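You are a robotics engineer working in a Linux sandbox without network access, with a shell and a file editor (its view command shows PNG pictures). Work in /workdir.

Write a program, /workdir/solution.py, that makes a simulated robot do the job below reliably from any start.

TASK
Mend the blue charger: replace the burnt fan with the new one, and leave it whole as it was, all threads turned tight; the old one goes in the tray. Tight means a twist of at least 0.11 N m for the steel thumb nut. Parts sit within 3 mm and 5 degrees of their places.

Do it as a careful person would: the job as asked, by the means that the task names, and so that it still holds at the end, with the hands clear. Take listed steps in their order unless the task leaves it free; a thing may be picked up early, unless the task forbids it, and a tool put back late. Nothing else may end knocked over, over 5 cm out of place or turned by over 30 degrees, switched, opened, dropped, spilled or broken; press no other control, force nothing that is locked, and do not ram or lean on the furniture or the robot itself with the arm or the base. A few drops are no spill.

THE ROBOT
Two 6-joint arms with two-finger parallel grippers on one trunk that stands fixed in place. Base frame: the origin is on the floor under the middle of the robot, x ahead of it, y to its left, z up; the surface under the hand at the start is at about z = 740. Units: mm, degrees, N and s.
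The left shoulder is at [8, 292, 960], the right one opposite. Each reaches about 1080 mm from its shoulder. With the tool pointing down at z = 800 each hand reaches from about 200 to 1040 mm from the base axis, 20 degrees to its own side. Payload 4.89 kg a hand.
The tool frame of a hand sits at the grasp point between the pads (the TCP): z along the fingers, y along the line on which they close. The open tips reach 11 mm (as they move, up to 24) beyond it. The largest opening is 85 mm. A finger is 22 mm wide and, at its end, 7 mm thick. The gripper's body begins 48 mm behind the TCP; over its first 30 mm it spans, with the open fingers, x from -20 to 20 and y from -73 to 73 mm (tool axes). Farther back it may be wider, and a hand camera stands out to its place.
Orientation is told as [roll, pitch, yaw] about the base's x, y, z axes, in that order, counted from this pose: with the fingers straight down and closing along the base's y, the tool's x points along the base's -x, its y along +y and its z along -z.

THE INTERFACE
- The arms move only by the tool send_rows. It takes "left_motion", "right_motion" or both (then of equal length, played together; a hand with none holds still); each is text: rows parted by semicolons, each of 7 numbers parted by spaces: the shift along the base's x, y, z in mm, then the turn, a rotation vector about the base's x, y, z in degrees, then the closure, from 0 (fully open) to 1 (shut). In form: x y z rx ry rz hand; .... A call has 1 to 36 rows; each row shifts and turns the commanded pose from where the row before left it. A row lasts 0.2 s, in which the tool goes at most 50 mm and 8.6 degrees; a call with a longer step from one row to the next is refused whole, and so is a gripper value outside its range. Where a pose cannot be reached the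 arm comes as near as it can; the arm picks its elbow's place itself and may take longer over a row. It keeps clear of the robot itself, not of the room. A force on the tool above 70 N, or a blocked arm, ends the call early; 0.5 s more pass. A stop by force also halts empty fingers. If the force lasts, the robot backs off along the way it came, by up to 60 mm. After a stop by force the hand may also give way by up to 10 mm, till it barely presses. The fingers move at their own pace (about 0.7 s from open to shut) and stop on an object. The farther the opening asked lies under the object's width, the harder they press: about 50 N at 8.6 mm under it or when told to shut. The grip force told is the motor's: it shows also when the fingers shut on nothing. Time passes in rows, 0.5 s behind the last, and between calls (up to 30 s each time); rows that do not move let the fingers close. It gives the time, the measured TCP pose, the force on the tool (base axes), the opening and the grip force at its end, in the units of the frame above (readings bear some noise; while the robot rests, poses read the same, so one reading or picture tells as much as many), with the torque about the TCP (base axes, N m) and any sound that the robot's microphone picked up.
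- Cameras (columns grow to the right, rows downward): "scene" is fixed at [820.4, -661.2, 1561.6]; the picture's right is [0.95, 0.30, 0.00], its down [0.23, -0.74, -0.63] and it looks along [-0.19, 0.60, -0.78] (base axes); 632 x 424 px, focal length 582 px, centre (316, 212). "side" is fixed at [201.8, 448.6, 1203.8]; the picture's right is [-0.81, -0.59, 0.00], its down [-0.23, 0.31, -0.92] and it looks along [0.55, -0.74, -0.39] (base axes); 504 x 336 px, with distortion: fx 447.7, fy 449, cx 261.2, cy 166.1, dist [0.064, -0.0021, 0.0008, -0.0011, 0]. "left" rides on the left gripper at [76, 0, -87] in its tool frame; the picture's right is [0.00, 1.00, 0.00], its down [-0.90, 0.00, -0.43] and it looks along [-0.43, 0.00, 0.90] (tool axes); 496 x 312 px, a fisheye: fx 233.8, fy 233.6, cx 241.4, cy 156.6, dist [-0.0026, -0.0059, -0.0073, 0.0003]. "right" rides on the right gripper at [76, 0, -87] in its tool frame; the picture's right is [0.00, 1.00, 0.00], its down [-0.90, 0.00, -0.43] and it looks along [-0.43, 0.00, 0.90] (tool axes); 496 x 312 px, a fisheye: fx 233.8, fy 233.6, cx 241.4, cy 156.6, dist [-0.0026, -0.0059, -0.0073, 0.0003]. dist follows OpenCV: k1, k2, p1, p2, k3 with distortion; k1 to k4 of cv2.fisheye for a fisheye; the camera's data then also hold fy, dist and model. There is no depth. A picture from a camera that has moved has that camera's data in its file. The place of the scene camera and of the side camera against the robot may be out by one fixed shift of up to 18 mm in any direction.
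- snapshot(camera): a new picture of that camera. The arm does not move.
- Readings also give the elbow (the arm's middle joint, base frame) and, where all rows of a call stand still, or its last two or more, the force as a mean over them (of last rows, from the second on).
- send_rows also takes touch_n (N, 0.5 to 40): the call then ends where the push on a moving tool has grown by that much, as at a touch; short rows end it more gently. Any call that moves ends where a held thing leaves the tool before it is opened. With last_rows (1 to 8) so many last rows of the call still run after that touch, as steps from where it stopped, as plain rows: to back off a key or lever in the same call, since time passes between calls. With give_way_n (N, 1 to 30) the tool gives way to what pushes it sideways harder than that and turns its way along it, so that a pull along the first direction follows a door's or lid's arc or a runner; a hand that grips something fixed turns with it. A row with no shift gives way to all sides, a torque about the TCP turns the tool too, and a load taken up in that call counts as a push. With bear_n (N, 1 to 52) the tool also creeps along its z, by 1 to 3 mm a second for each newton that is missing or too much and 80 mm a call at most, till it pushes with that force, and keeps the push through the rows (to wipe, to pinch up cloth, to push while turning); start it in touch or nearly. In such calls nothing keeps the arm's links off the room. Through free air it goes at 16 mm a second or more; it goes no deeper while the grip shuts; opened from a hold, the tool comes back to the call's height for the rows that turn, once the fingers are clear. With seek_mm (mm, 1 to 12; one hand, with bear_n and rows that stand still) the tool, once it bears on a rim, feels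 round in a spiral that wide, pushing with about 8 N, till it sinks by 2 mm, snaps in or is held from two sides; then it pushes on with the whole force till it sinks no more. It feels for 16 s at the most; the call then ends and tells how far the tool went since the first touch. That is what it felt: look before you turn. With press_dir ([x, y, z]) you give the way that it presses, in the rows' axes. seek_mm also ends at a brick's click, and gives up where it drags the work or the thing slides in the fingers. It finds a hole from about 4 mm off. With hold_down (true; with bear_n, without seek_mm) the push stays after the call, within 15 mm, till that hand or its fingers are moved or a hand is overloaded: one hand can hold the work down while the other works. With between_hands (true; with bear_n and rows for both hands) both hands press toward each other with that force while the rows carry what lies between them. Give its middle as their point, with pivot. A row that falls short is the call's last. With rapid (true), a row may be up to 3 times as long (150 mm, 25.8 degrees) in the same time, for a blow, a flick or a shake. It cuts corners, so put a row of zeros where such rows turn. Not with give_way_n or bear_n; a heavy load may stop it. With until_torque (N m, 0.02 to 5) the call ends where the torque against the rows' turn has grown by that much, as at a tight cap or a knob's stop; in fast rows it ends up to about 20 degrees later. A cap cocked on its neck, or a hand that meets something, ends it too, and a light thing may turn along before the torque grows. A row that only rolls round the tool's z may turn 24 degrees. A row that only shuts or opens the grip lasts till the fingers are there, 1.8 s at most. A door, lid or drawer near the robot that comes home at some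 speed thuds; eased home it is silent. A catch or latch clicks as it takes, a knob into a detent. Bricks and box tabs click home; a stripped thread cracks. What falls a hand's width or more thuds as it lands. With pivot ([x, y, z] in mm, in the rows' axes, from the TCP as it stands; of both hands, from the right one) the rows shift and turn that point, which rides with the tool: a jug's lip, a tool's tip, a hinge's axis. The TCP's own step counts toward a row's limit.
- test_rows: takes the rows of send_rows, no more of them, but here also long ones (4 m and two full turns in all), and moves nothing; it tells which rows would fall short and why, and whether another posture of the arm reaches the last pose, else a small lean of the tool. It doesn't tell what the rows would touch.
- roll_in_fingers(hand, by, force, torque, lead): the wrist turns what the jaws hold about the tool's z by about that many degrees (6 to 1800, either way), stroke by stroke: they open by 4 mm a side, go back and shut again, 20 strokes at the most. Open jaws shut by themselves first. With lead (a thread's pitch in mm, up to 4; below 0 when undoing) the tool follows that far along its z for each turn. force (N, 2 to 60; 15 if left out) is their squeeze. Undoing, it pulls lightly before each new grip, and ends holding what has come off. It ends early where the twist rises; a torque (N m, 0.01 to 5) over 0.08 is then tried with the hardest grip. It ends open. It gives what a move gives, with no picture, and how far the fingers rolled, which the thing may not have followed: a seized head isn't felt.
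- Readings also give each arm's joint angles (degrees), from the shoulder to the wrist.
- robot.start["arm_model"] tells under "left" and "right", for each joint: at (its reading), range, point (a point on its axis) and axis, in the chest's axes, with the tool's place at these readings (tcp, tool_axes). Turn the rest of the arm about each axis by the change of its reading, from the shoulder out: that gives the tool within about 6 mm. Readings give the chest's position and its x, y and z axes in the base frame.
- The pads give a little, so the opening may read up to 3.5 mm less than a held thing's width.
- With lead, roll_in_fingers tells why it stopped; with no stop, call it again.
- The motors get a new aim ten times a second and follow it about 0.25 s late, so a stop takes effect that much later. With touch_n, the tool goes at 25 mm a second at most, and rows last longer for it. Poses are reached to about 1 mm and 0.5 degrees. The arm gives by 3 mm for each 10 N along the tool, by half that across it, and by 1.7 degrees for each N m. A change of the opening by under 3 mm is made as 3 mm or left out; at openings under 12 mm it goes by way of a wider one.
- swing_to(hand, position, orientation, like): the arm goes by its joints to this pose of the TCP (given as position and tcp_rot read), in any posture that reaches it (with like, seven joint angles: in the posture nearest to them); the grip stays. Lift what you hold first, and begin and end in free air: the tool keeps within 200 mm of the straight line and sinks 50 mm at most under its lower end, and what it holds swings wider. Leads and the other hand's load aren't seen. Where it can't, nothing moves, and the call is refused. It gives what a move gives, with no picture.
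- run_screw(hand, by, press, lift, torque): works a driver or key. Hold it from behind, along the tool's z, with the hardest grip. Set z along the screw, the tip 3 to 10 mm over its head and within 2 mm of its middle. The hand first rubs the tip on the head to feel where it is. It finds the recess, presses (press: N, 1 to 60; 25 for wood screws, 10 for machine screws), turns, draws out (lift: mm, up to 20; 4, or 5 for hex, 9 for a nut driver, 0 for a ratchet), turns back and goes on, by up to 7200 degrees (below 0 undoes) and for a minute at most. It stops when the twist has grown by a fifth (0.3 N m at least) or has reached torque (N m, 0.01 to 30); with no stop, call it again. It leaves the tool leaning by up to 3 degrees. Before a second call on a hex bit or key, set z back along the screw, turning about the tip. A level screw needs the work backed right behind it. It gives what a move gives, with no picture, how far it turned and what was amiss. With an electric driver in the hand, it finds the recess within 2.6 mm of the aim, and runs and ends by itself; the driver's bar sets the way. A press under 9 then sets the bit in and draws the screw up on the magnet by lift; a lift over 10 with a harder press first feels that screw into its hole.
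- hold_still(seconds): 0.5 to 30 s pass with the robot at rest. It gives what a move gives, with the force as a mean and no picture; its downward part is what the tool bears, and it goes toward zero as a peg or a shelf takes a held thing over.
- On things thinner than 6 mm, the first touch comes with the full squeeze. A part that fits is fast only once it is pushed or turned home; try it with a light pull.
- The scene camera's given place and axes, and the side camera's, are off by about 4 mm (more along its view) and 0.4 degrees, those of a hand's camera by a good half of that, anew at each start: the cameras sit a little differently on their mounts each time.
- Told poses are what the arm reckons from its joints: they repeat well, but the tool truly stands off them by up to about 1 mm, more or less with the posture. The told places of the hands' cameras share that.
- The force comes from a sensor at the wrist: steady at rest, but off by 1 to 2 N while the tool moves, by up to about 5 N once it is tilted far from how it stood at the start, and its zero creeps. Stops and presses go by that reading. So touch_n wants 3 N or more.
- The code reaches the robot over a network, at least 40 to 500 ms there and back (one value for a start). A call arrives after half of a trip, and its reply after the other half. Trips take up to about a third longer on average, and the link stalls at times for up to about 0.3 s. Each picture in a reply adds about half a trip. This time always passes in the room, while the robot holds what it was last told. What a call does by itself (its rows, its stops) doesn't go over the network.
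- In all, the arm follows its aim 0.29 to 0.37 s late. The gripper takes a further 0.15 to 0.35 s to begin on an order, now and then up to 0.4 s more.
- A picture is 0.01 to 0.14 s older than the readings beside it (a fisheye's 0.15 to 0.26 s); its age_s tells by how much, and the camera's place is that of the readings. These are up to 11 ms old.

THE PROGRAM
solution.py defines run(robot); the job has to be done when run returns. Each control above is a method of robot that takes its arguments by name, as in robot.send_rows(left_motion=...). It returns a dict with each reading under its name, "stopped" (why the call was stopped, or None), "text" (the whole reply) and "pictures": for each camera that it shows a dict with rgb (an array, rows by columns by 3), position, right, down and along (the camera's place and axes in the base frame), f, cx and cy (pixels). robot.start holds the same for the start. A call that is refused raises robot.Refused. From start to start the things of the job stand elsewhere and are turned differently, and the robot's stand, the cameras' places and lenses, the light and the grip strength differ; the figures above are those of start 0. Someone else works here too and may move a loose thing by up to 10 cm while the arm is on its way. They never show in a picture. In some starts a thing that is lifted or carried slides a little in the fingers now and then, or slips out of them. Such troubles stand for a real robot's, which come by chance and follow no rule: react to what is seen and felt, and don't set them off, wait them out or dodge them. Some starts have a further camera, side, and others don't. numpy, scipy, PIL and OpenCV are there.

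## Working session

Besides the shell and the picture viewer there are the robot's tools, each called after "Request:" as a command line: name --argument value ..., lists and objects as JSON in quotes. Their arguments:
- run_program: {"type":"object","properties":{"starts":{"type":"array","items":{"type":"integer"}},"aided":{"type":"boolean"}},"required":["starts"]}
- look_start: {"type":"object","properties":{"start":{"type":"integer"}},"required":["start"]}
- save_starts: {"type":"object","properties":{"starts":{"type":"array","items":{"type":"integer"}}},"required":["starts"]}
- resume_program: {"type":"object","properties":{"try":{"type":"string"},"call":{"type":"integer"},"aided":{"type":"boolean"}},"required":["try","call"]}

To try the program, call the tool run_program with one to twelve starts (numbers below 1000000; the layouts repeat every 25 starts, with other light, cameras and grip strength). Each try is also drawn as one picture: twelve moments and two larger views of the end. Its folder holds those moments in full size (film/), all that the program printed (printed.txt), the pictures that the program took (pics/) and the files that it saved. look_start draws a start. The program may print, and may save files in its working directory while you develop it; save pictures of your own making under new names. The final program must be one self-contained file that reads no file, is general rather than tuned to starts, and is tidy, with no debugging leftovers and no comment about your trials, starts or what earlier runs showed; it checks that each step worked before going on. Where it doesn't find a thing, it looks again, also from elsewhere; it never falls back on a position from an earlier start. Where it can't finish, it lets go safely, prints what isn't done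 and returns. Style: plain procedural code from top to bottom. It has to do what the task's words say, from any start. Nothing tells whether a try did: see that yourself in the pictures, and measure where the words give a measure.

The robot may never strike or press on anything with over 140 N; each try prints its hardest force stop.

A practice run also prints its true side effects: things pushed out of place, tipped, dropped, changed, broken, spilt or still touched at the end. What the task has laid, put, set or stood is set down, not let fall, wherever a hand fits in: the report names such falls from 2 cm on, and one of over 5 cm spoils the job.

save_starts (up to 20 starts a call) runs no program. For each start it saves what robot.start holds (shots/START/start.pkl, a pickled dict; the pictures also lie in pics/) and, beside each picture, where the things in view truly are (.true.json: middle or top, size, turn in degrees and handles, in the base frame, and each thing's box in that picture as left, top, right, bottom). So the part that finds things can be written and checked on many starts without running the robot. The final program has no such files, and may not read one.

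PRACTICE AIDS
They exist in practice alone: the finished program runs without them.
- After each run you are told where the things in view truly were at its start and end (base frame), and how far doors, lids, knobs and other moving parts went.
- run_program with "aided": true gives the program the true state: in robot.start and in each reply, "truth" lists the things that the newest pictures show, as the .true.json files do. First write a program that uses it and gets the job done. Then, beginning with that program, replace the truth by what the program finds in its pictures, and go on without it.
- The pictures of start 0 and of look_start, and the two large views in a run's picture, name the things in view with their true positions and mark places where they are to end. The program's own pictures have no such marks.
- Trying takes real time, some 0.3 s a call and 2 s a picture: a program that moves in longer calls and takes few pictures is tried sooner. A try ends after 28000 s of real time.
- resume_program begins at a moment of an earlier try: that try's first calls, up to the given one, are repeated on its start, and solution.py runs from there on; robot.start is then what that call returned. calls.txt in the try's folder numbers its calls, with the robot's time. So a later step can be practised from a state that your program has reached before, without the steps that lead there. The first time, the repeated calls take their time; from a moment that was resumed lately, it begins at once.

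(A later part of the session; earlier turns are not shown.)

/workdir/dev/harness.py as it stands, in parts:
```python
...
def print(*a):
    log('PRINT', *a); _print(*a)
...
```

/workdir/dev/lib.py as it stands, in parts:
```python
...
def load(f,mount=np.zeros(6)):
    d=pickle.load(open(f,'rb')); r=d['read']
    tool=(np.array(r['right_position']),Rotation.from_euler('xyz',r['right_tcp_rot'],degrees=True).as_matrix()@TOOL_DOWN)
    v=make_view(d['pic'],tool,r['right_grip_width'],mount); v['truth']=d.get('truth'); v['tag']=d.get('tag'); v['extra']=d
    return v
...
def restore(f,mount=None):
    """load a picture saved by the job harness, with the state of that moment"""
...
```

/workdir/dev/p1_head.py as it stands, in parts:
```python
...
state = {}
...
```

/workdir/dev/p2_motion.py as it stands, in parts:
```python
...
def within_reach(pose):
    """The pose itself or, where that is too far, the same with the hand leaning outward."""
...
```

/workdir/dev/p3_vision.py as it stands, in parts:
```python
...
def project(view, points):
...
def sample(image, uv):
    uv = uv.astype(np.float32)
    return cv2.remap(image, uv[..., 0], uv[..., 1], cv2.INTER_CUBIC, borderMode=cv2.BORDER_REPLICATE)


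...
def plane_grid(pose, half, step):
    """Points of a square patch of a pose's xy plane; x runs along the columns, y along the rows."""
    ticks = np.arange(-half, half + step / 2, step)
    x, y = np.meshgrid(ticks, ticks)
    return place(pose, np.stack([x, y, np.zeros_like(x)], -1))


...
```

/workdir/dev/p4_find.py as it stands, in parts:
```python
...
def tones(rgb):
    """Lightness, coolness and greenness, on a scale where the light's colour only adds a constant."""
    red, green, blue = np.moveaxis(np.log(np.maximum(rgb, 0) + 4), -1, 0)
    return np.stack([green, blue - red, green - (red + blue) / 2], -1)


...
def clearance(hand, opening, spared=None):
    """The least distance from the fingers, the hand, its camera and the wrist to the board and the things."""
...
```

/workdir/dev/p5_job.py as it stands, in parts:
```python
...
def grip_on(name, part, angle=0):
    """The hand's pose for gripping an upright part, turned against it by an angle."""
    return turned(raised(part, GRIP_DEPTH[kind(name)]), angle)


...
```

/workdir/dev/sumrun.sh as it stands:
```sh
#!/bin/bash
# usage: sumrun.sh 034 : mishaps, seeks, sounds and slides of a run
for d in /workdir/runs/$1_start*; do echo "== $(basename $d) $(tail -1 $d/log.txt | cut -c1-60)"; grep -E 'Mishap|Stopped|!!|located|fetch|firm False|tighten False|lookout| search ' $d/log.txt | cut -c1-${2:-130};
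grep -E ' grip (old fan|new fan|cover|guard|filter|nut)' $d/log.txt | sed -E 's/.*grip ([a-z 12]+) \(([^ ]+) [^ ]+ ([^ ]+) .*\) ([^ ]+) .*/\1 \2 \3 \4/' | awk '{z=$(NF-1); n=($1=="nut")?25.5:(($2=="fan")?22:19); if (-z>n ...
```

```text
truly, at the start (base frame, mm): blue charger middle [823.0, -130.0, 795.0], turned -93.0 degrees; new fan middle [636.0, 13.0, 754.0], turned 82.0 degrees; white dust filter middle [823.0, -130.0, 828.0], turned -93.0 degrees; grey finger guard middle [823.0, -130.0, 837.0], turned -93.0 degrees; steel thumb nut middle [799.0, -103.0, 848.0], turned -93.0 degrees; steel thumb nut middle [846.0, -156.0, 848.0], turned -93.0 degrees; burnt fan middle [822.0, -134.0, 810.0], turned -93.0 degrees; tray top [760.0, 140.0, 746.0], turned -90.0 degrees; tray middle [760.0, 140.0, 754.0], turned -90.0 degrees; three-legged ferrite core middle [755.0, -705.0, 769.0], turned -87.0 degrees; silver finned converter middle [744.0, 260.0, 752.0], turned 3.0 degrees; brown return box right front ear middle [657.0, 350.0, 741.0], turned to -0.0 degrees (shut 90.0, open 0.0)
truly, at the end (base frame, mm): blue charger middle [822.0, -130.0, 795.0], turned -93.0 degrees; new fan middle [822.0, -134.0, 810.0], turned -93.0 degrees; white dust filter middle [822.0, -129.0, 828.0], turned -93.0 degrees; grey finger guard middle [822.0, -129.0, 837.0], turned -93.0 degrees; steel thumb nut middle [799.0, -103.0, 848.0], turned 144.0 degrees; steel thumb nut middle [846.0, -156.0, 848.0], turned 9.0 degrees; burnt fan middle [760.0, 141.0, 758.0], turned -89.0 degrees; tray top [760.0, 140.0, 746.0], turned -90.0 degrees; tray middle [760.0, 140.0, 754.0], turned -90.0 degrees; silver finned converter middle [744.0, 260.0, 752.0], turned 3.0 degrees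; fan leaflet middle [1048.0, -3.0, 874.0], turned -89.0 degrees; brown return box right side middle [726.0, 349.0, 741.0], turned to 0.0 degrees (shut 90.0, open 0.0); brown return box right back ear middle [793.0, 350.0, 741.0], turned to 0.0 degrees (shut 90.0, open 0.0); brown return box inner wall middle [613.0, 450.0, 741.0], turned to 0.0 degrees (shut 90.0, open 0.0); brown return box right front ear middle [657.0, 350.0, 741.0], turned to -0.0 degrees (shut 90.0, open 0.0); brown return box right lid wing middle [859.0, 360.0, 741.0], turned to 0.0 degrees (shut 90.0, open 0.0)
truly, parts that move: brown return box right front ear turns from 90 (shut) to 0 (open) degrees: -0 at the start, -0 to -0 on the way, -0 at the end; brown return box inner wall turns from 90 (shut) to 0 (open) degrees: 0 at the start, 0 to 0 on the way, 0 at the end; brown return box wall top turns from 90 (shut) to 0 (open) degrees: -0 at the start, -0 to -0 on the way, -0 at the end; brown return box front wall turns from 90 (shut) to 0 (open) degrees: -0 at the start, -0 to -0 on the way, -0 at the end; brown return box left front ear turns from 90 (shut) to 0 (open) degrees: -0 at the start, -0 to -0 on the way, -0 at the end; brown return box left side turns from 90 (shut) to 0 (open) degrees: 0 at the start, 0 to 0 on the way, 0 at the end; brown return box right side turns from 90 (shut) to 0 (open) degrees: 0 at the start, 0 to 0 on the way, 0 at the end; brown return box right back ear turns from 90 (shut) to 0 (open) degrees: 0 at the start, 0 to 0 on the way, 0 at the end
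Done: the new fan is in, both nuts are tight and the burnt fan is in the tray.

start 313: the program ran to its end; ended at 798 s after 385 calls; force stops 0; side effects: none; picture: runs/034_start313/film.png
truly, at the start (base frame, mm): blue charger middle [681.0, -78.0, 795.0], turned -119.0 degrees; new fan middle [771.0, -275.0, 754.0], turned -112.0 degrees; white dust filter middle [681.0, -78.0, 828.0], turned -119.0 degrees; grey finger guard middle [681.0, -78.0, 837.0], turned -119.0 degrees; steel thumb nut middle [671.0, -44.0, 848.0], turned -119.0 degrees; steel thumb nut middle [691.0, -112.0, 848.0], turned -119.0 degrees; burnt fan middle [679.0, -82.0, 810.0], turned -119.0 degrees; tray top [710.0, 90.0, 746.0], turned -90.0 degrees; silver finned converter middle [694.0, 210.0, 752.0], turned 3.0 degrees; brown return box right side middle [676.0, 299.0, 741.0], turned to 0.0 degrees (shut 90.0, open 0.0); brown return box right front ear middle [607.0, 300.0, 741.0], turned to -0.0 degrees (shut 90.0, open 0.0); brown return box right back ear middle [743.0, 300.0, 741.0], turned to 0.0 degrees (shut 90.0, open 0.0); brown return box middle [676.0, 400.0, 741.0], turned -90.0 degrees; brown return box front wall middle [608.0, 400.0, 741.0], turned to -0.0 degrees (shut 90.0, open 0.0); brown return box right lid wing middle [809.0, 310.0, 741.0], turned to 0.0 degrees (shut 90.0, open 0.0); brown return box wall top middle [585.0, 400.0, 741.0], turned to -0.0 degrees (shut 90.0, open 0.0)
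truly, at the end (base frame, mm): blue charger middle [682.0, -78.0, 795.0], turned -119.0 degrees; new fan middle [679.0, -82.0, 810.0], turned -119.0 degrees; white dust filter middle [681.0, -78.0, 828.0], turned -119.0 degrees; grey finger guard middle [681.0, -78.0, 837.0], turned -119.0 degrees; steel thumb nut middle [672.0, -44.0, 848.0], turned 1.0 degrees; steel thumb nut middle [691.0, -112.0, 848.0], turned 162.0 degrees; burnt fan middle [710.0, 90.0, 758.0], turned -90.0 degrees; tray top [710.0, 90.0, 746.0], turned -90.0 degrees; tray middle [710.0, 90.0, 754.0], turned -90.0 degrees; silver finned converter middle [694.0, 210.0, 752.0], turned 3.0 degrees; fan leaflet middle [990.0, -69.0, 874.0], turned -108.0 degrees; brown return box right side middle [676.0, 299.0, 741.0], turned to 0.0 degrees (shut 90.0, open 0.0); brown return box inner wall middle [563.0, 400.0, 741.0], turned to 0.0 degrees (shut 90.0, open 0.0); brown return box right back ear middle [743.0, 300.0, 741.0], turned to 0.0 degrees (shut 90.0, open 0.0); brown return box wall top middle [585.0, 400.0, 741.0], turned to -0.0 degrees (shut 90.0, open 0.0); brown return box left front ear middle [607.0, 500.0, 741.0], turned to -0.0 degrees (shut 90.0, open 0.0)
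truly, parts that move: brown return box right side turns from 90 (shut) to 0 (open) degrees: 0 at the start, 0 to 0 on the way, 0 at the end; brown return box right front ear turns from 90 (shut) to 0 (open) degrees: -0 at the start, -0 to -0 on the way, -0 at the end; brown return box right back ear turns from 90 (shut) to 0 (open) degrees: 0 at the start, 0 to 0 on the way, 0 at the end; brown return box front wall turns from 90 (shut) to 0 (open) degrees: -0 at the start, -0 to -0 on the way, -0 at the end; brown return box right lid wing turns from 90 (shut) to 0 (open) degrees: 0 at the start, 0 to 0 on the way, 0 at the end; brown return box wall top turns from 90 (shut) to 0 (open) degrees: -0 at the start, -0 to -0 on the way, -0 at the end; brown return box inner wall turns from 90 (shut) to 0 (open) degrees: 0 at the start, 0 to 0 on the way, 0 at the end; brown return box left front ear turns from 90 (shut) to 0 (open) degrees: -0 at the start, -0 to -0 on the way, -0 at the end
Done: the new fan is in, both nuts are tight and the burnt fan is in the tray.

start 315: the program ran to its end; ended at 858 s after 428 calls; force stops 0; side effects: none; picture: runs/034_start315/film.png
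truly, at the start (base frame, mm): blue charger middle [883.0, -63.0, 795.0], turned -123.0 degrees; new fan middle [728.0, -75.0, 754.0], turned -150.0 degrees; white dust filter middle [883.0, -63.0, 828.0], turned -123.0 degrees; grey finger guard middle [883.0, -63.0, 837.0], turned -123.0 degrees; steel thumb nut middle [876.0, -29.0, 848.0], turned -123.0 degrees; steel thumb nut middle [891.0, -98.0, 848.0], turned -123.0 degrees; burnt fan middle [881.0, -67.0, 810.0], turned -123.0 degrees; tray top [809.0, 140.0, 746.0], turned -90.0 degrees; brown return box right front ear middle [706.0, 350.0, 741.0], turned to -0.0 degrees (shut 90.0, open 0.0)
truly, at the end (base frame, mm): blue charger middle [883.0, -64.0, 795.0], turned -123.0 degrees; new fan middle [880.0, -68.0, 810.0], turned -123.0 degrees; white dust filter middle [883.0, -64.0, 828.0], turned -123.0 degrees; grey finger guard middle [883.0, -64.0, 837.0], turned -123.0 degrees; steel thumb nut middle [876.0, -29.0, 848.0], turned -161.0 degrees; steel thumb nut middle [890.0, -99.0, 848.0], turned 74.0 degrees; burnt fan middle [809.0, 140.0, 758.0], turned -90.0 degrees; tray top [809.0, 140.0, 746.0], turned -90.0 degrees; tray middle [809.0, 140.0, 754.0], turned -90.0 degrees; silver finned converter middle [794.0, 261.0, 752.0], turned 3.0 degrees; brown return box right side middle [776.0, 350.0, 741.0], turned to 0.0 degrees (shut 90.0, open 0.0); brown return box right back ear middle [843.0, 350.0, 741.0], turned to 0.0 degrees (shut 90.0, open 0.0); brown return box right front ear middle [706.0, 350.0, 741.0], turned to -0.0 degrees (shut 90.0, open 0.0); brown return box right lid wing middle [909.0, 360.0, 741.0], turned to 0.0 degrees (shut 90.0, open 0.0); fan leaflet middle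 [1143.0, -12.0, 874.0], turned -82.0 degrees; brown return box inner wall middle [663.0, 450.0, 741.0], turned to 0.0 degrees (shut 90.0, open 0.0)
truly, parts that move: brown return box right front ear turns from 90 (shut) to 0 (open) degrees: -0 at the start, -0 to -0 on the way, -0 at the end; brown return box inner wall turns from 90 (shut) to 0 (open) degrees: 0 at the start, 0 to 0 on the way, 0 at the end; brown return box wall top turns from 90 (shut) to 0 (open) degrees: -0 at the start, -0 to -0 on the way, -0 at the end; brown return box front wall turns from 90 (shut) to 0 (open) degrees: -0 at the start, -0 to -0 on the way, -0 at the end; brown return box left front ear turns from 90 (shut) to 0 (open) degrees: -0 at the start, -0 to -0 on the way, -0 at the end; brown return box right back ear turns from 90 (shut) to 0 (open) degrees: 0 at the start, 0 to 0 on the way, 0 at the end; brown return box right side turns from 90 (shut) to 0 (open) degrees: 0 at the start, 0 to 0 on the way, 0 at the end; brown return box right lid wing turns from 90 (shut) to 0 (open) degrees: 0 at the start, 0 to 0 on the way, 0 at the end
Mishap: the nut 1 has moved.
Done: the new fan is in, both nuts are tight and the burnt fan is in the tray.
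```

```bash
cd /workdir/dev; ./sumrun.sh 034 110 | grep -v '^ .*!! None stopped in row 2' | grep -v lookout| head -90; grep -c 'seek ' /workdir/runs/034*/log.txt | cut -c19-; tail -62 /workdir/runs/034_start307/log.txt | head -36 | cut -c1-120
```

```text
== 034_start301  745s c405 p58 PRINT Done: the new fan is in, both nuts are 
 366s c190 p31 PRINT Mishap: the new fan has moved.
 379s c198 p33 search new fan (535.0 -232.5 742.0 | 48.0) 0.62
slid[cover -0.6 -23.8 0.00] 
== 034_start302  796s c394 p54 PRINT Done: the new fan is in, both nuts are 
== 034_start304  922s c376 p54 PRINT Done: the new fan is in, both nuts are 
slid[new fan 0.2 -24.7 0.00] 
== 034_start305  816s c393 p54 PRINT Done: the new fan is in, both nuts are 
== 034_start307  585s c271 p78 PRINT Stopped: the new fan is not to be found
 381s c172 p31 PRINT Mishap: the new fan has moved.
 395s c180 p33 search new fan (700.0 -132.5 742.0 | 84.0) 0.29
 397s c182 p34 search new fan (440.0 -70.0 742.0 | 0.0) 0.46
 400s c184 p35 search new fan (705.0 -132.5 742.0 | 6.0) 0.35
 404s c186 p36 search new fan (700.0 -132.5 742.0 | 84.0) 0.37
 416s c192 p39 search new fan (700.0 -130.0 742.0 | 0.0) 0.37
 419s c194 p40 search new fan (442.5 -80.0 742.0 | 84.0) 0.37
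 422s c196 p41 search new fan (432.5 -52.5 742.0 | 6.0) 0.16
 424s c198 p42 search new fan (432.5 -37.5 742.0 | 84.0) 0.18
 438s c202 p44 search new fan (697.5 -130.0 742.0 | 6.0) 0.39
 440s c204 p45 search new fan (697.5 -130.0 742.0 | 6.0) 0.38
 442s c206 p46 search new fan (697.5 -130.0 742.0 | 6.0) 0.37
 444s c208 p47 search new fan (697.5 -130.0 742.0 | 6.0) 0.37
 458s c212 p49 search new fan (442.5 -82.5 742.0 | 72.0) 0.35
 461s c214 p50 search new fan (435.0 -62.5 742.0 | 0.0) 0.17
 463s c216 p51 search new fan (432.5 -45.0 742.0 | 6.0) 0.18
 466s c218 p52 search new fan (432.5 -290.0 742.0 | 0.0) 0.18
 480s c222 p54 search new fan (440.0 -82.5 742.0 | 84.0) 0.37
 483s c224 p55 search new fan (432.5 -62.5 742.0 | 0.0) 0.17
 485s c226 p56 search new fan (432.5 -292.5 742.0 | 0.0) 0.19
 497s c229 p57 search new fan (432.5 -222.5 742.0 | 6.0) 0.15
 510s c233 p59 search new fan (697.5 -130.0 742.0 | 6.0) 0.38
 512s c235 p60 search new fan (442.5 -80.0 742.0 | 84.0) 0.37
 516s c237 p61 search new fan (432.5 -45.0 742.0 | 12.0) 0.17
 518s c239 p62 search new fan (432.5 -32.5 742.0 | 78.0) 0.17
 532s c243 p64 search new fan (442.5 -77.5 742.0 | 72.0) 0.40
 535s c245 p65 search new fan (435.0 -57.5 742.0 | 0.0) 0.18
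 537s c247 p66 search new fan (432.5 -40.0 742.0 | 6.0) 0.19
 539s c249 p67 search new fan (432.5 -22.5 742.0 | 78.0) 0.17
 556s c255 p70 search new fan (697.5 -130.0 742.0 | 6.0) 0.38
 559s c257 p71 search new fan (697.5 -130.0 742.0 | 6.0) 0.38
 561s c259 p72 search new fan (697.5 -130.0 742.0 | 6.0) 0.37
 563s c261 p73 search new fan (697.5 -130.0 742.0 | 6.0) 0.38
 577s c265 p75 search new fan (442.5 -82.5 742.0 | 84.0) 0.37
 580s c267 p76 search new fan (432.5 -45.0 742.0 | 12.0) 0.15
 582s c269 p77 search new fan (432.5 -35.0 742.0 | 6.0) 0.16
 585s c271 p78 search new fan (432.5 -25.0 742.0 | 12.0) 0.15
 585s c271 p78 PRINT Stopped: the new fan is not to be found. Not done: fit the new fan, put the filter back, 
== 034_start308  743s c390 p54 PRINT Done: the new fan is in, both nuts are 
== 034_start309  766s c395 p54 PRINT Done: the new fan is in, both nuts are 
slid[new fan 0.4 -29.4 0.00] 
== 034_start310  795s c380 p54 PRINT Done: the new fan is in, both nuts are 
== 034_start311  720s c373 p54 PRINT Done: the new fan is in, both nuts are 
slid[old fan -1.1 -26.2 0.00] 
== 034_start312  852s c370 p54 PRINT Done: the new fan is in, both nuts are 
slid[new fan 0.0 -24.5 0.00] 
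== 034_start313  794s c383 p54 PRINT Done: the new fan is in, both nuts are 
slid[old fan 0.3 -24.9 0.00] 
== 034_start315  854s c426 p72 PRINT Done: the new fan is in, both nuts are 
 480s c232 p41 PRINT Mishap: the nut 1 has moved.
 519s c257 p50 nut search (750.0 -240.0 742.0 | 0.0) 0.81
 543s c276 p58 located nut 1 (751.0 -240.0 742.0 | 0.0) 0.00
start301/log.txt:0
start302/log.txt:1
start304/log.txt:3
start305/log.txt:1
start307/log.txt:0
start308/log.txt:0
start309/log.txt:0
start310/log.txt:0
start311/log.txt:1
start312/log.txt:0
start313/log.txt:0
start315/log.txt:1
 440s c204 p45 measure new fan (691.6 -132.3 742.0 | 14.0) 0.56 0.77
 440s c204 p45 search new fan (697.5 -130.0 742.0 | 6.0) 0.38
 442s c206 p46 measure new fan (691.5 -132.3 742.0 | 14.0) 0.55 0.75
 442s c206 p46 search new fan (697.5 -130.0 742.0 | 6.0) 0.37
 444s c208 p47 measure new fan (691.5 -132.3 742.0 | 14.0) 0.58 0.76
 444s c208 p47 search new fan (697.5 -130.0 742.0 | 6.0) 0.37
 451s c210 p48 lookout new fan (710.0 -132.5 742.0 | 84.0) 0.29
 458s c212 p49 measure new fan (700.6 -127.5 742.0 | 87.2) 0.33 0.24
 458s c212 p49 search new fan (442.5 -82.5 742.0 | 72.0) 0.35
 461s c214 p50 measure new fan (432.9 -80.4 742.0 | 73.8) 0.14 0.21
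 461s c214 p50 search new fan (435.0 -62.5 742.0 | 0.0) 0.17
 463s c216 p51 measure new fan (427.3 -57.3 742.0 | -6.6) 0.17 0.21
 463s c216 p51 search new fan (432.5 -45.0 742.0 | 6.0) 0.18
 466s c218 p52 measure new fan (424.5 -36.5 742.0 | 0.5) 0.18 0.23
 466s c218 p52 search new fan (432.5 -290.0 742.0 | 0.0) 0.18
 473s c220 p53 lookout new fan (690.0 -132.5 742.0 | 12.0) 0.43
 480s c222 p54 measure new fan (691.2 -132.5 742.0 | 13.9) 0.62 0.79
 480s c222 p54 search new fan (440.0 -82.5 742.0 | 84.0) 0.37
 483s c224 p55 measure new fan (437.7 -78.6 742.0 | 92.1) 0.17 0.21
 483s c224 p55 search new fan (432.5 -62.5 742.0 | 0.0) 0.17
 485s c226 p56 measure new fan (424.3 -72.6 742.0 | 0.9) 0.19 0.26
 485s c226 p56 search new fan (432.5 -292.5 742.0 | 0.0) 0.19
 497s c229 p57 measure new fan (422.8 -292.5 742.0 | 3.8) 0.14 0.24
 497s c229 p57 search new fan (432.5 -222.5 742.0 | 6.0) 0.15
 504s c231 p58 lookout new fan (687.5 -130.0 742.0 | 18.0) 0.48
 510s c233 p59 measure new fan (691.5 -132.5 742.0 | 13.9) 0.63 0.76
 510s c233 p59 search new fan (697.5 -130.0 742.0 | 6.0) 0.38
 512s c235 p60 measure new fan (691.2 -132.4 742.0 | 14.1) 0.55 0.77
 512s c235 p60 search new fan (442.5 -80.0 742.0 | 84.0) 0.37
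 516s c237 p61 measure new fan (438.9 -78.0 742.0 | 90.6) 0.16 0.31
 516s c237 p61 search new fan (432.5 -45.0 742.0 | 12.0) 0.17
 518s c239 p62 measure new fan (422.7 -37.3 742.0 | 3.9) 0.17 0.19
 518s c239 p62 search new fan (432.5 -32.5 742.0 | 78.0) 0.17
 525s c241 p63 lookout new fan (717.5 -127.5 742.0 | 6.0) 0.23
 532s c243 p64 measure new fan (716.9 -125.9 742.0 | 14.0) 0.25 0.31
 532s c243 p64 search new fan (442.5 -77.5 742.0 | 72.0) 0.40
```

```bash
cd /workdir/dev; cat look.py; python3 look.py 34:307:33 34:307:45 34:307:54 34:307:58 -f 2>&1 | tail -3; grep -E 'p3[0-7] ' /workdir/runs/034_start307/log.txt | cut -c1-120
```

```text
from lib import *
import sys
# usage: look.py run start n n n ... ; crops round the hand unless -f
full='-f' in sys.argv; a=[x for x in sys.argv[1:] if x!='-f']
ims=[]
for x in a:
    r,s,n=map(int,x.split(':')); v=restore(pic(r,s,n)); im=draw(v,[],1 if full and len(a)>4 else 2 if full else 2,None if full else (121,50,361,290))
    cv2.putText(im,x,(5,20),0,0.6,(0,255,255),2); ims.append(im)
sheet(ims,3 if not full or len(a)>4 else 2)
 372s c168 p30 measure new fan (741.7 -96.3 742.0 | 12.5) 0.97 0.95
 372s c168 p30 plug [0.03 0.27 0.02 0.01]
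 381s c172 p31 measure new fan (744.7 -103.7 742.0 | 105.4) 0.16 0.14
 381s c172 p31 PRINT Mishap: the new fan has moved.
 389s c175 p31 NEXT new fan None {'new fan'}
 392s c178 p32 measure charger (592.2 -107.0 798.0 | -97.0) 0.98 0.94
 392s c178 p32 stack new fan (592.7 -106.4 798.0 | -96.8) 0.02
 392s c178 p32 stack None (592.4 -106.5 798.0 | -97.0) 0.99
 392s c178 p32 NEXT new fan None set()
 395s c180 p33 measure new fan (745.4 -100.1 742.0 | 102.0) 0.09 0.28
 395s c180 p33 search new fan (700.0 -132.5 742.0 | 84.0) 0.29
 397s c182 p34 measure new fan (697.3 -126.2 742.0 | 86.0) 0.41 0.29
 397s c182 p34 search new fan (440.0 -70.0 742.0 | 0.0) 0.46
 400s c184 p35 measure new fan (435.6 -69.8 742.0 | 0.4) 0.07 0.17
 400s c184 p35 search new fan (705.0 -132.5 742.0 | 6.0) 0.35
 404s c186 p36 measure new fan (700.4 -128.0 742.0 | -1.0) 0.39 0.31
 404s c186 p36 search new fan (700.0 -132.5 742.0 | 84.0) 0.37
 408s c188 p37 lookout new fan (690.0 -132.5 742.0 | 12.0) 0.46
```

View /workdir/v/a.png

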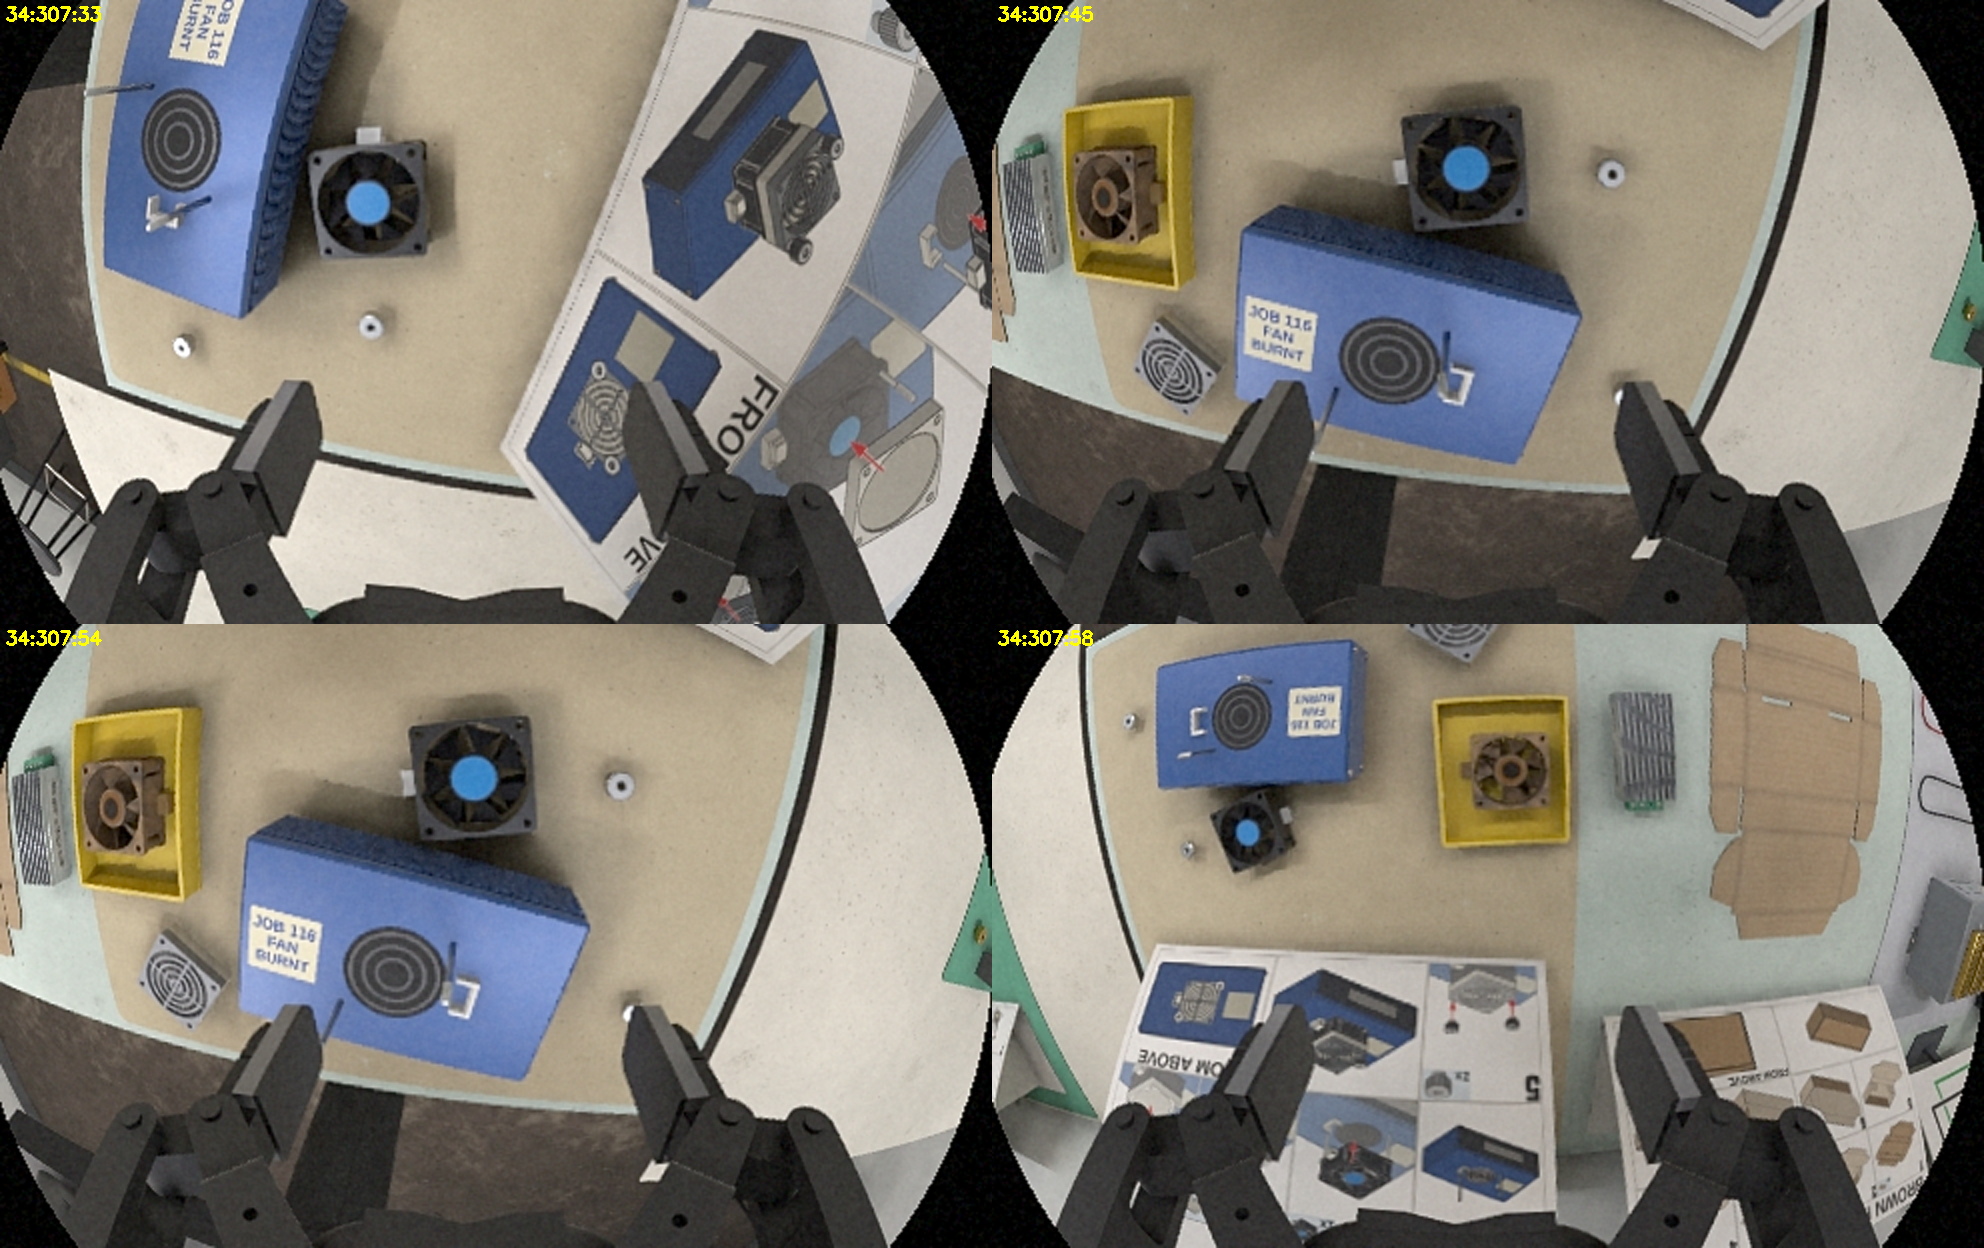

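```bash
cd /workdir/dev; cat > t43.py <<'E'
from lib import *
# tones of the table beside the mat, nuts and the hub over many starts
for d in sorted(glob.glob('/workdir/runs/03[34]_start*')):
    v=restore(glob.glob(d+'/025_*')[0]); T=state['things']
    def tone(v,p,h=2): return np.median((tones(sample(v['soft'],project(v,plane_grid((np.array(p,float),np.eye(3)),h,1))))-state['mat']).reshape(-1,3),0)
    c=T['tray'][0]; out=[]
    s=restore(glob.glob(d+'/030_*')[0]); f=state['things']['new fan'][0]
    hub=tone(s,f+(0,0,24))
    v=restore(glob.glob(d+'/001_*')[0]); state['mat']=pickle.load(open(glob.glob(d+'/025_*')[0],'rb'))['state']['mat']
    tb=tone(v,(c[0]-100,c[1]+110,741),8)
    n=restore(glob.glob(d+'/041_*')[0]); p=state['things'].get('nut 1')
    nt=np.median([tone(n,p[0]+(5*np.cos(a),5*np.sin(a),14),0.5) for a in range(6)],0) if p else 0
    print(d[-3:],'hub',hub,'table',tb,'nut',nt)
E
python3 t43.py
```

```text
100 hub [-0.3   2.    0.27] table [ 0.3   0.33 -0.  ] nut [ 0.32  0.34 -0.07]
203 hub [-0.3   1.91  0.24] table [0.09 0.33 0.  ] nut [-0.21  0.29 -0.05]
206 hub [-1.28  0.92 -0.05] table [0.04 0.32 0.01] nut [-0.12  0.29 -0.05]
214 hub [-0.11  1.93  0.24] table [0.3  0.33 0.  ] nut [-0.1   0.32 -0.05]
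301 hub [-0.09  1.94  0.26] table [ 0.25  0.33 -0.  ] nut [-0.25  0.39 -0.08]
302 hub [-0.42  1.9   0.25] table [0.33 0.31 0.  ] nut [-0.13  0.27 -0.04]
304 hub [-0.31  1.92  0.28] table [0.11 0.3  0.01] nut [-0.42  0.26 -0.04]
305 hub [-0.44  1.88  0.23] table [ 0.12  0.32 -0.01] nut [-0.2   0.29 -0.05]
307 hub [-0.32  1.96  0.26] table [0.29 0.33 0.  ] nut [-0.24  0.1  -0.02]
308 hub [-0.2   1.92  0.24] table [0.22 0.33 0.  ] nut [ 0.21  0.35 -0.07]
309 hub [-0.14  1.87  0.23] table [ 0.16  0.01 -0.01] nut [-0.26  0.3  -0.05]
310 hub [-0.09  1.92  0.24] table [ 0.24  0.33 -0.  ] nut [ 0.22  0.3  -0.08]
311 hub [-0.24  1.81  0.23] table [0.19 0.29 0.01] nut [-0.16  0.28 -0.04]
312 hub [-0.32  1.83  0.21] table [ 0.2   0.32 -0.  ] nut [-0.07  0.29 -0.05]
313 hub [-0.18  1.93  0.26] table [ 0.24  0.31 -0.  ] nut [ 0.4   0.3  -0.08]
315 hub [-0.24  1.86  0.22] table [-0.01  0.33 -0.  ] nut [-0.23 -0.04 -0.  ]
```

```bash
cd /workdir/dev; cat > t44.py <<'E'
from lib import *
seen=set()
for d in sorted(glob.glob('/workdir/runs/0[13][345679]_start*')):
    s=int(d[-3:]) if d[-3].isdigit() else None
    fs=glob.glob(d+'/011_*')
    if s is None or not fs or s%25 in seen: continue
    try: restore(fs[0])
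    except Exception as e: continue
    fs=sorted(glob.glob(d+'/*_pick_up.pkl'))
    for f in fs[:1]:
        restore(f); state['astray']=set(); seen.add(s%25)
        n='new fan'
        if n not in state['things']: continue
        print(s%25,[round(clearance(within_reach(grip_on(n,state['things'][n],a)),72,n),1) for a in (0,180)],end='; ')
print(sorted(set(range(25))-seen))
E
python3 t44.py
```

```text
1 [54.1, 28.0]; 13 [6.3, 6.3]; 15 [18.4, 18.4]; 5 [31.0, 39.6]; 24 [22.9, 22.9]; 9 [61.4, 61.4]; 2 [33.5, 47.8]; 3 [28.0, 39.7]; 4 [67.4, 67.4]; 6 [16.3, 16.3]; 7 [22.9, 22.9]; 8 [39.3, 39.3]; 10 [28.0, 35.1]; 11 [43.1, 31.6]; 12 [28.9, 28.9]; 14 [12.1, 12.1]; 16 [32.8, 51.1]; 0 [26.1, 26.1]; [17, 18, 19, 20, 21, 22, 23]
```

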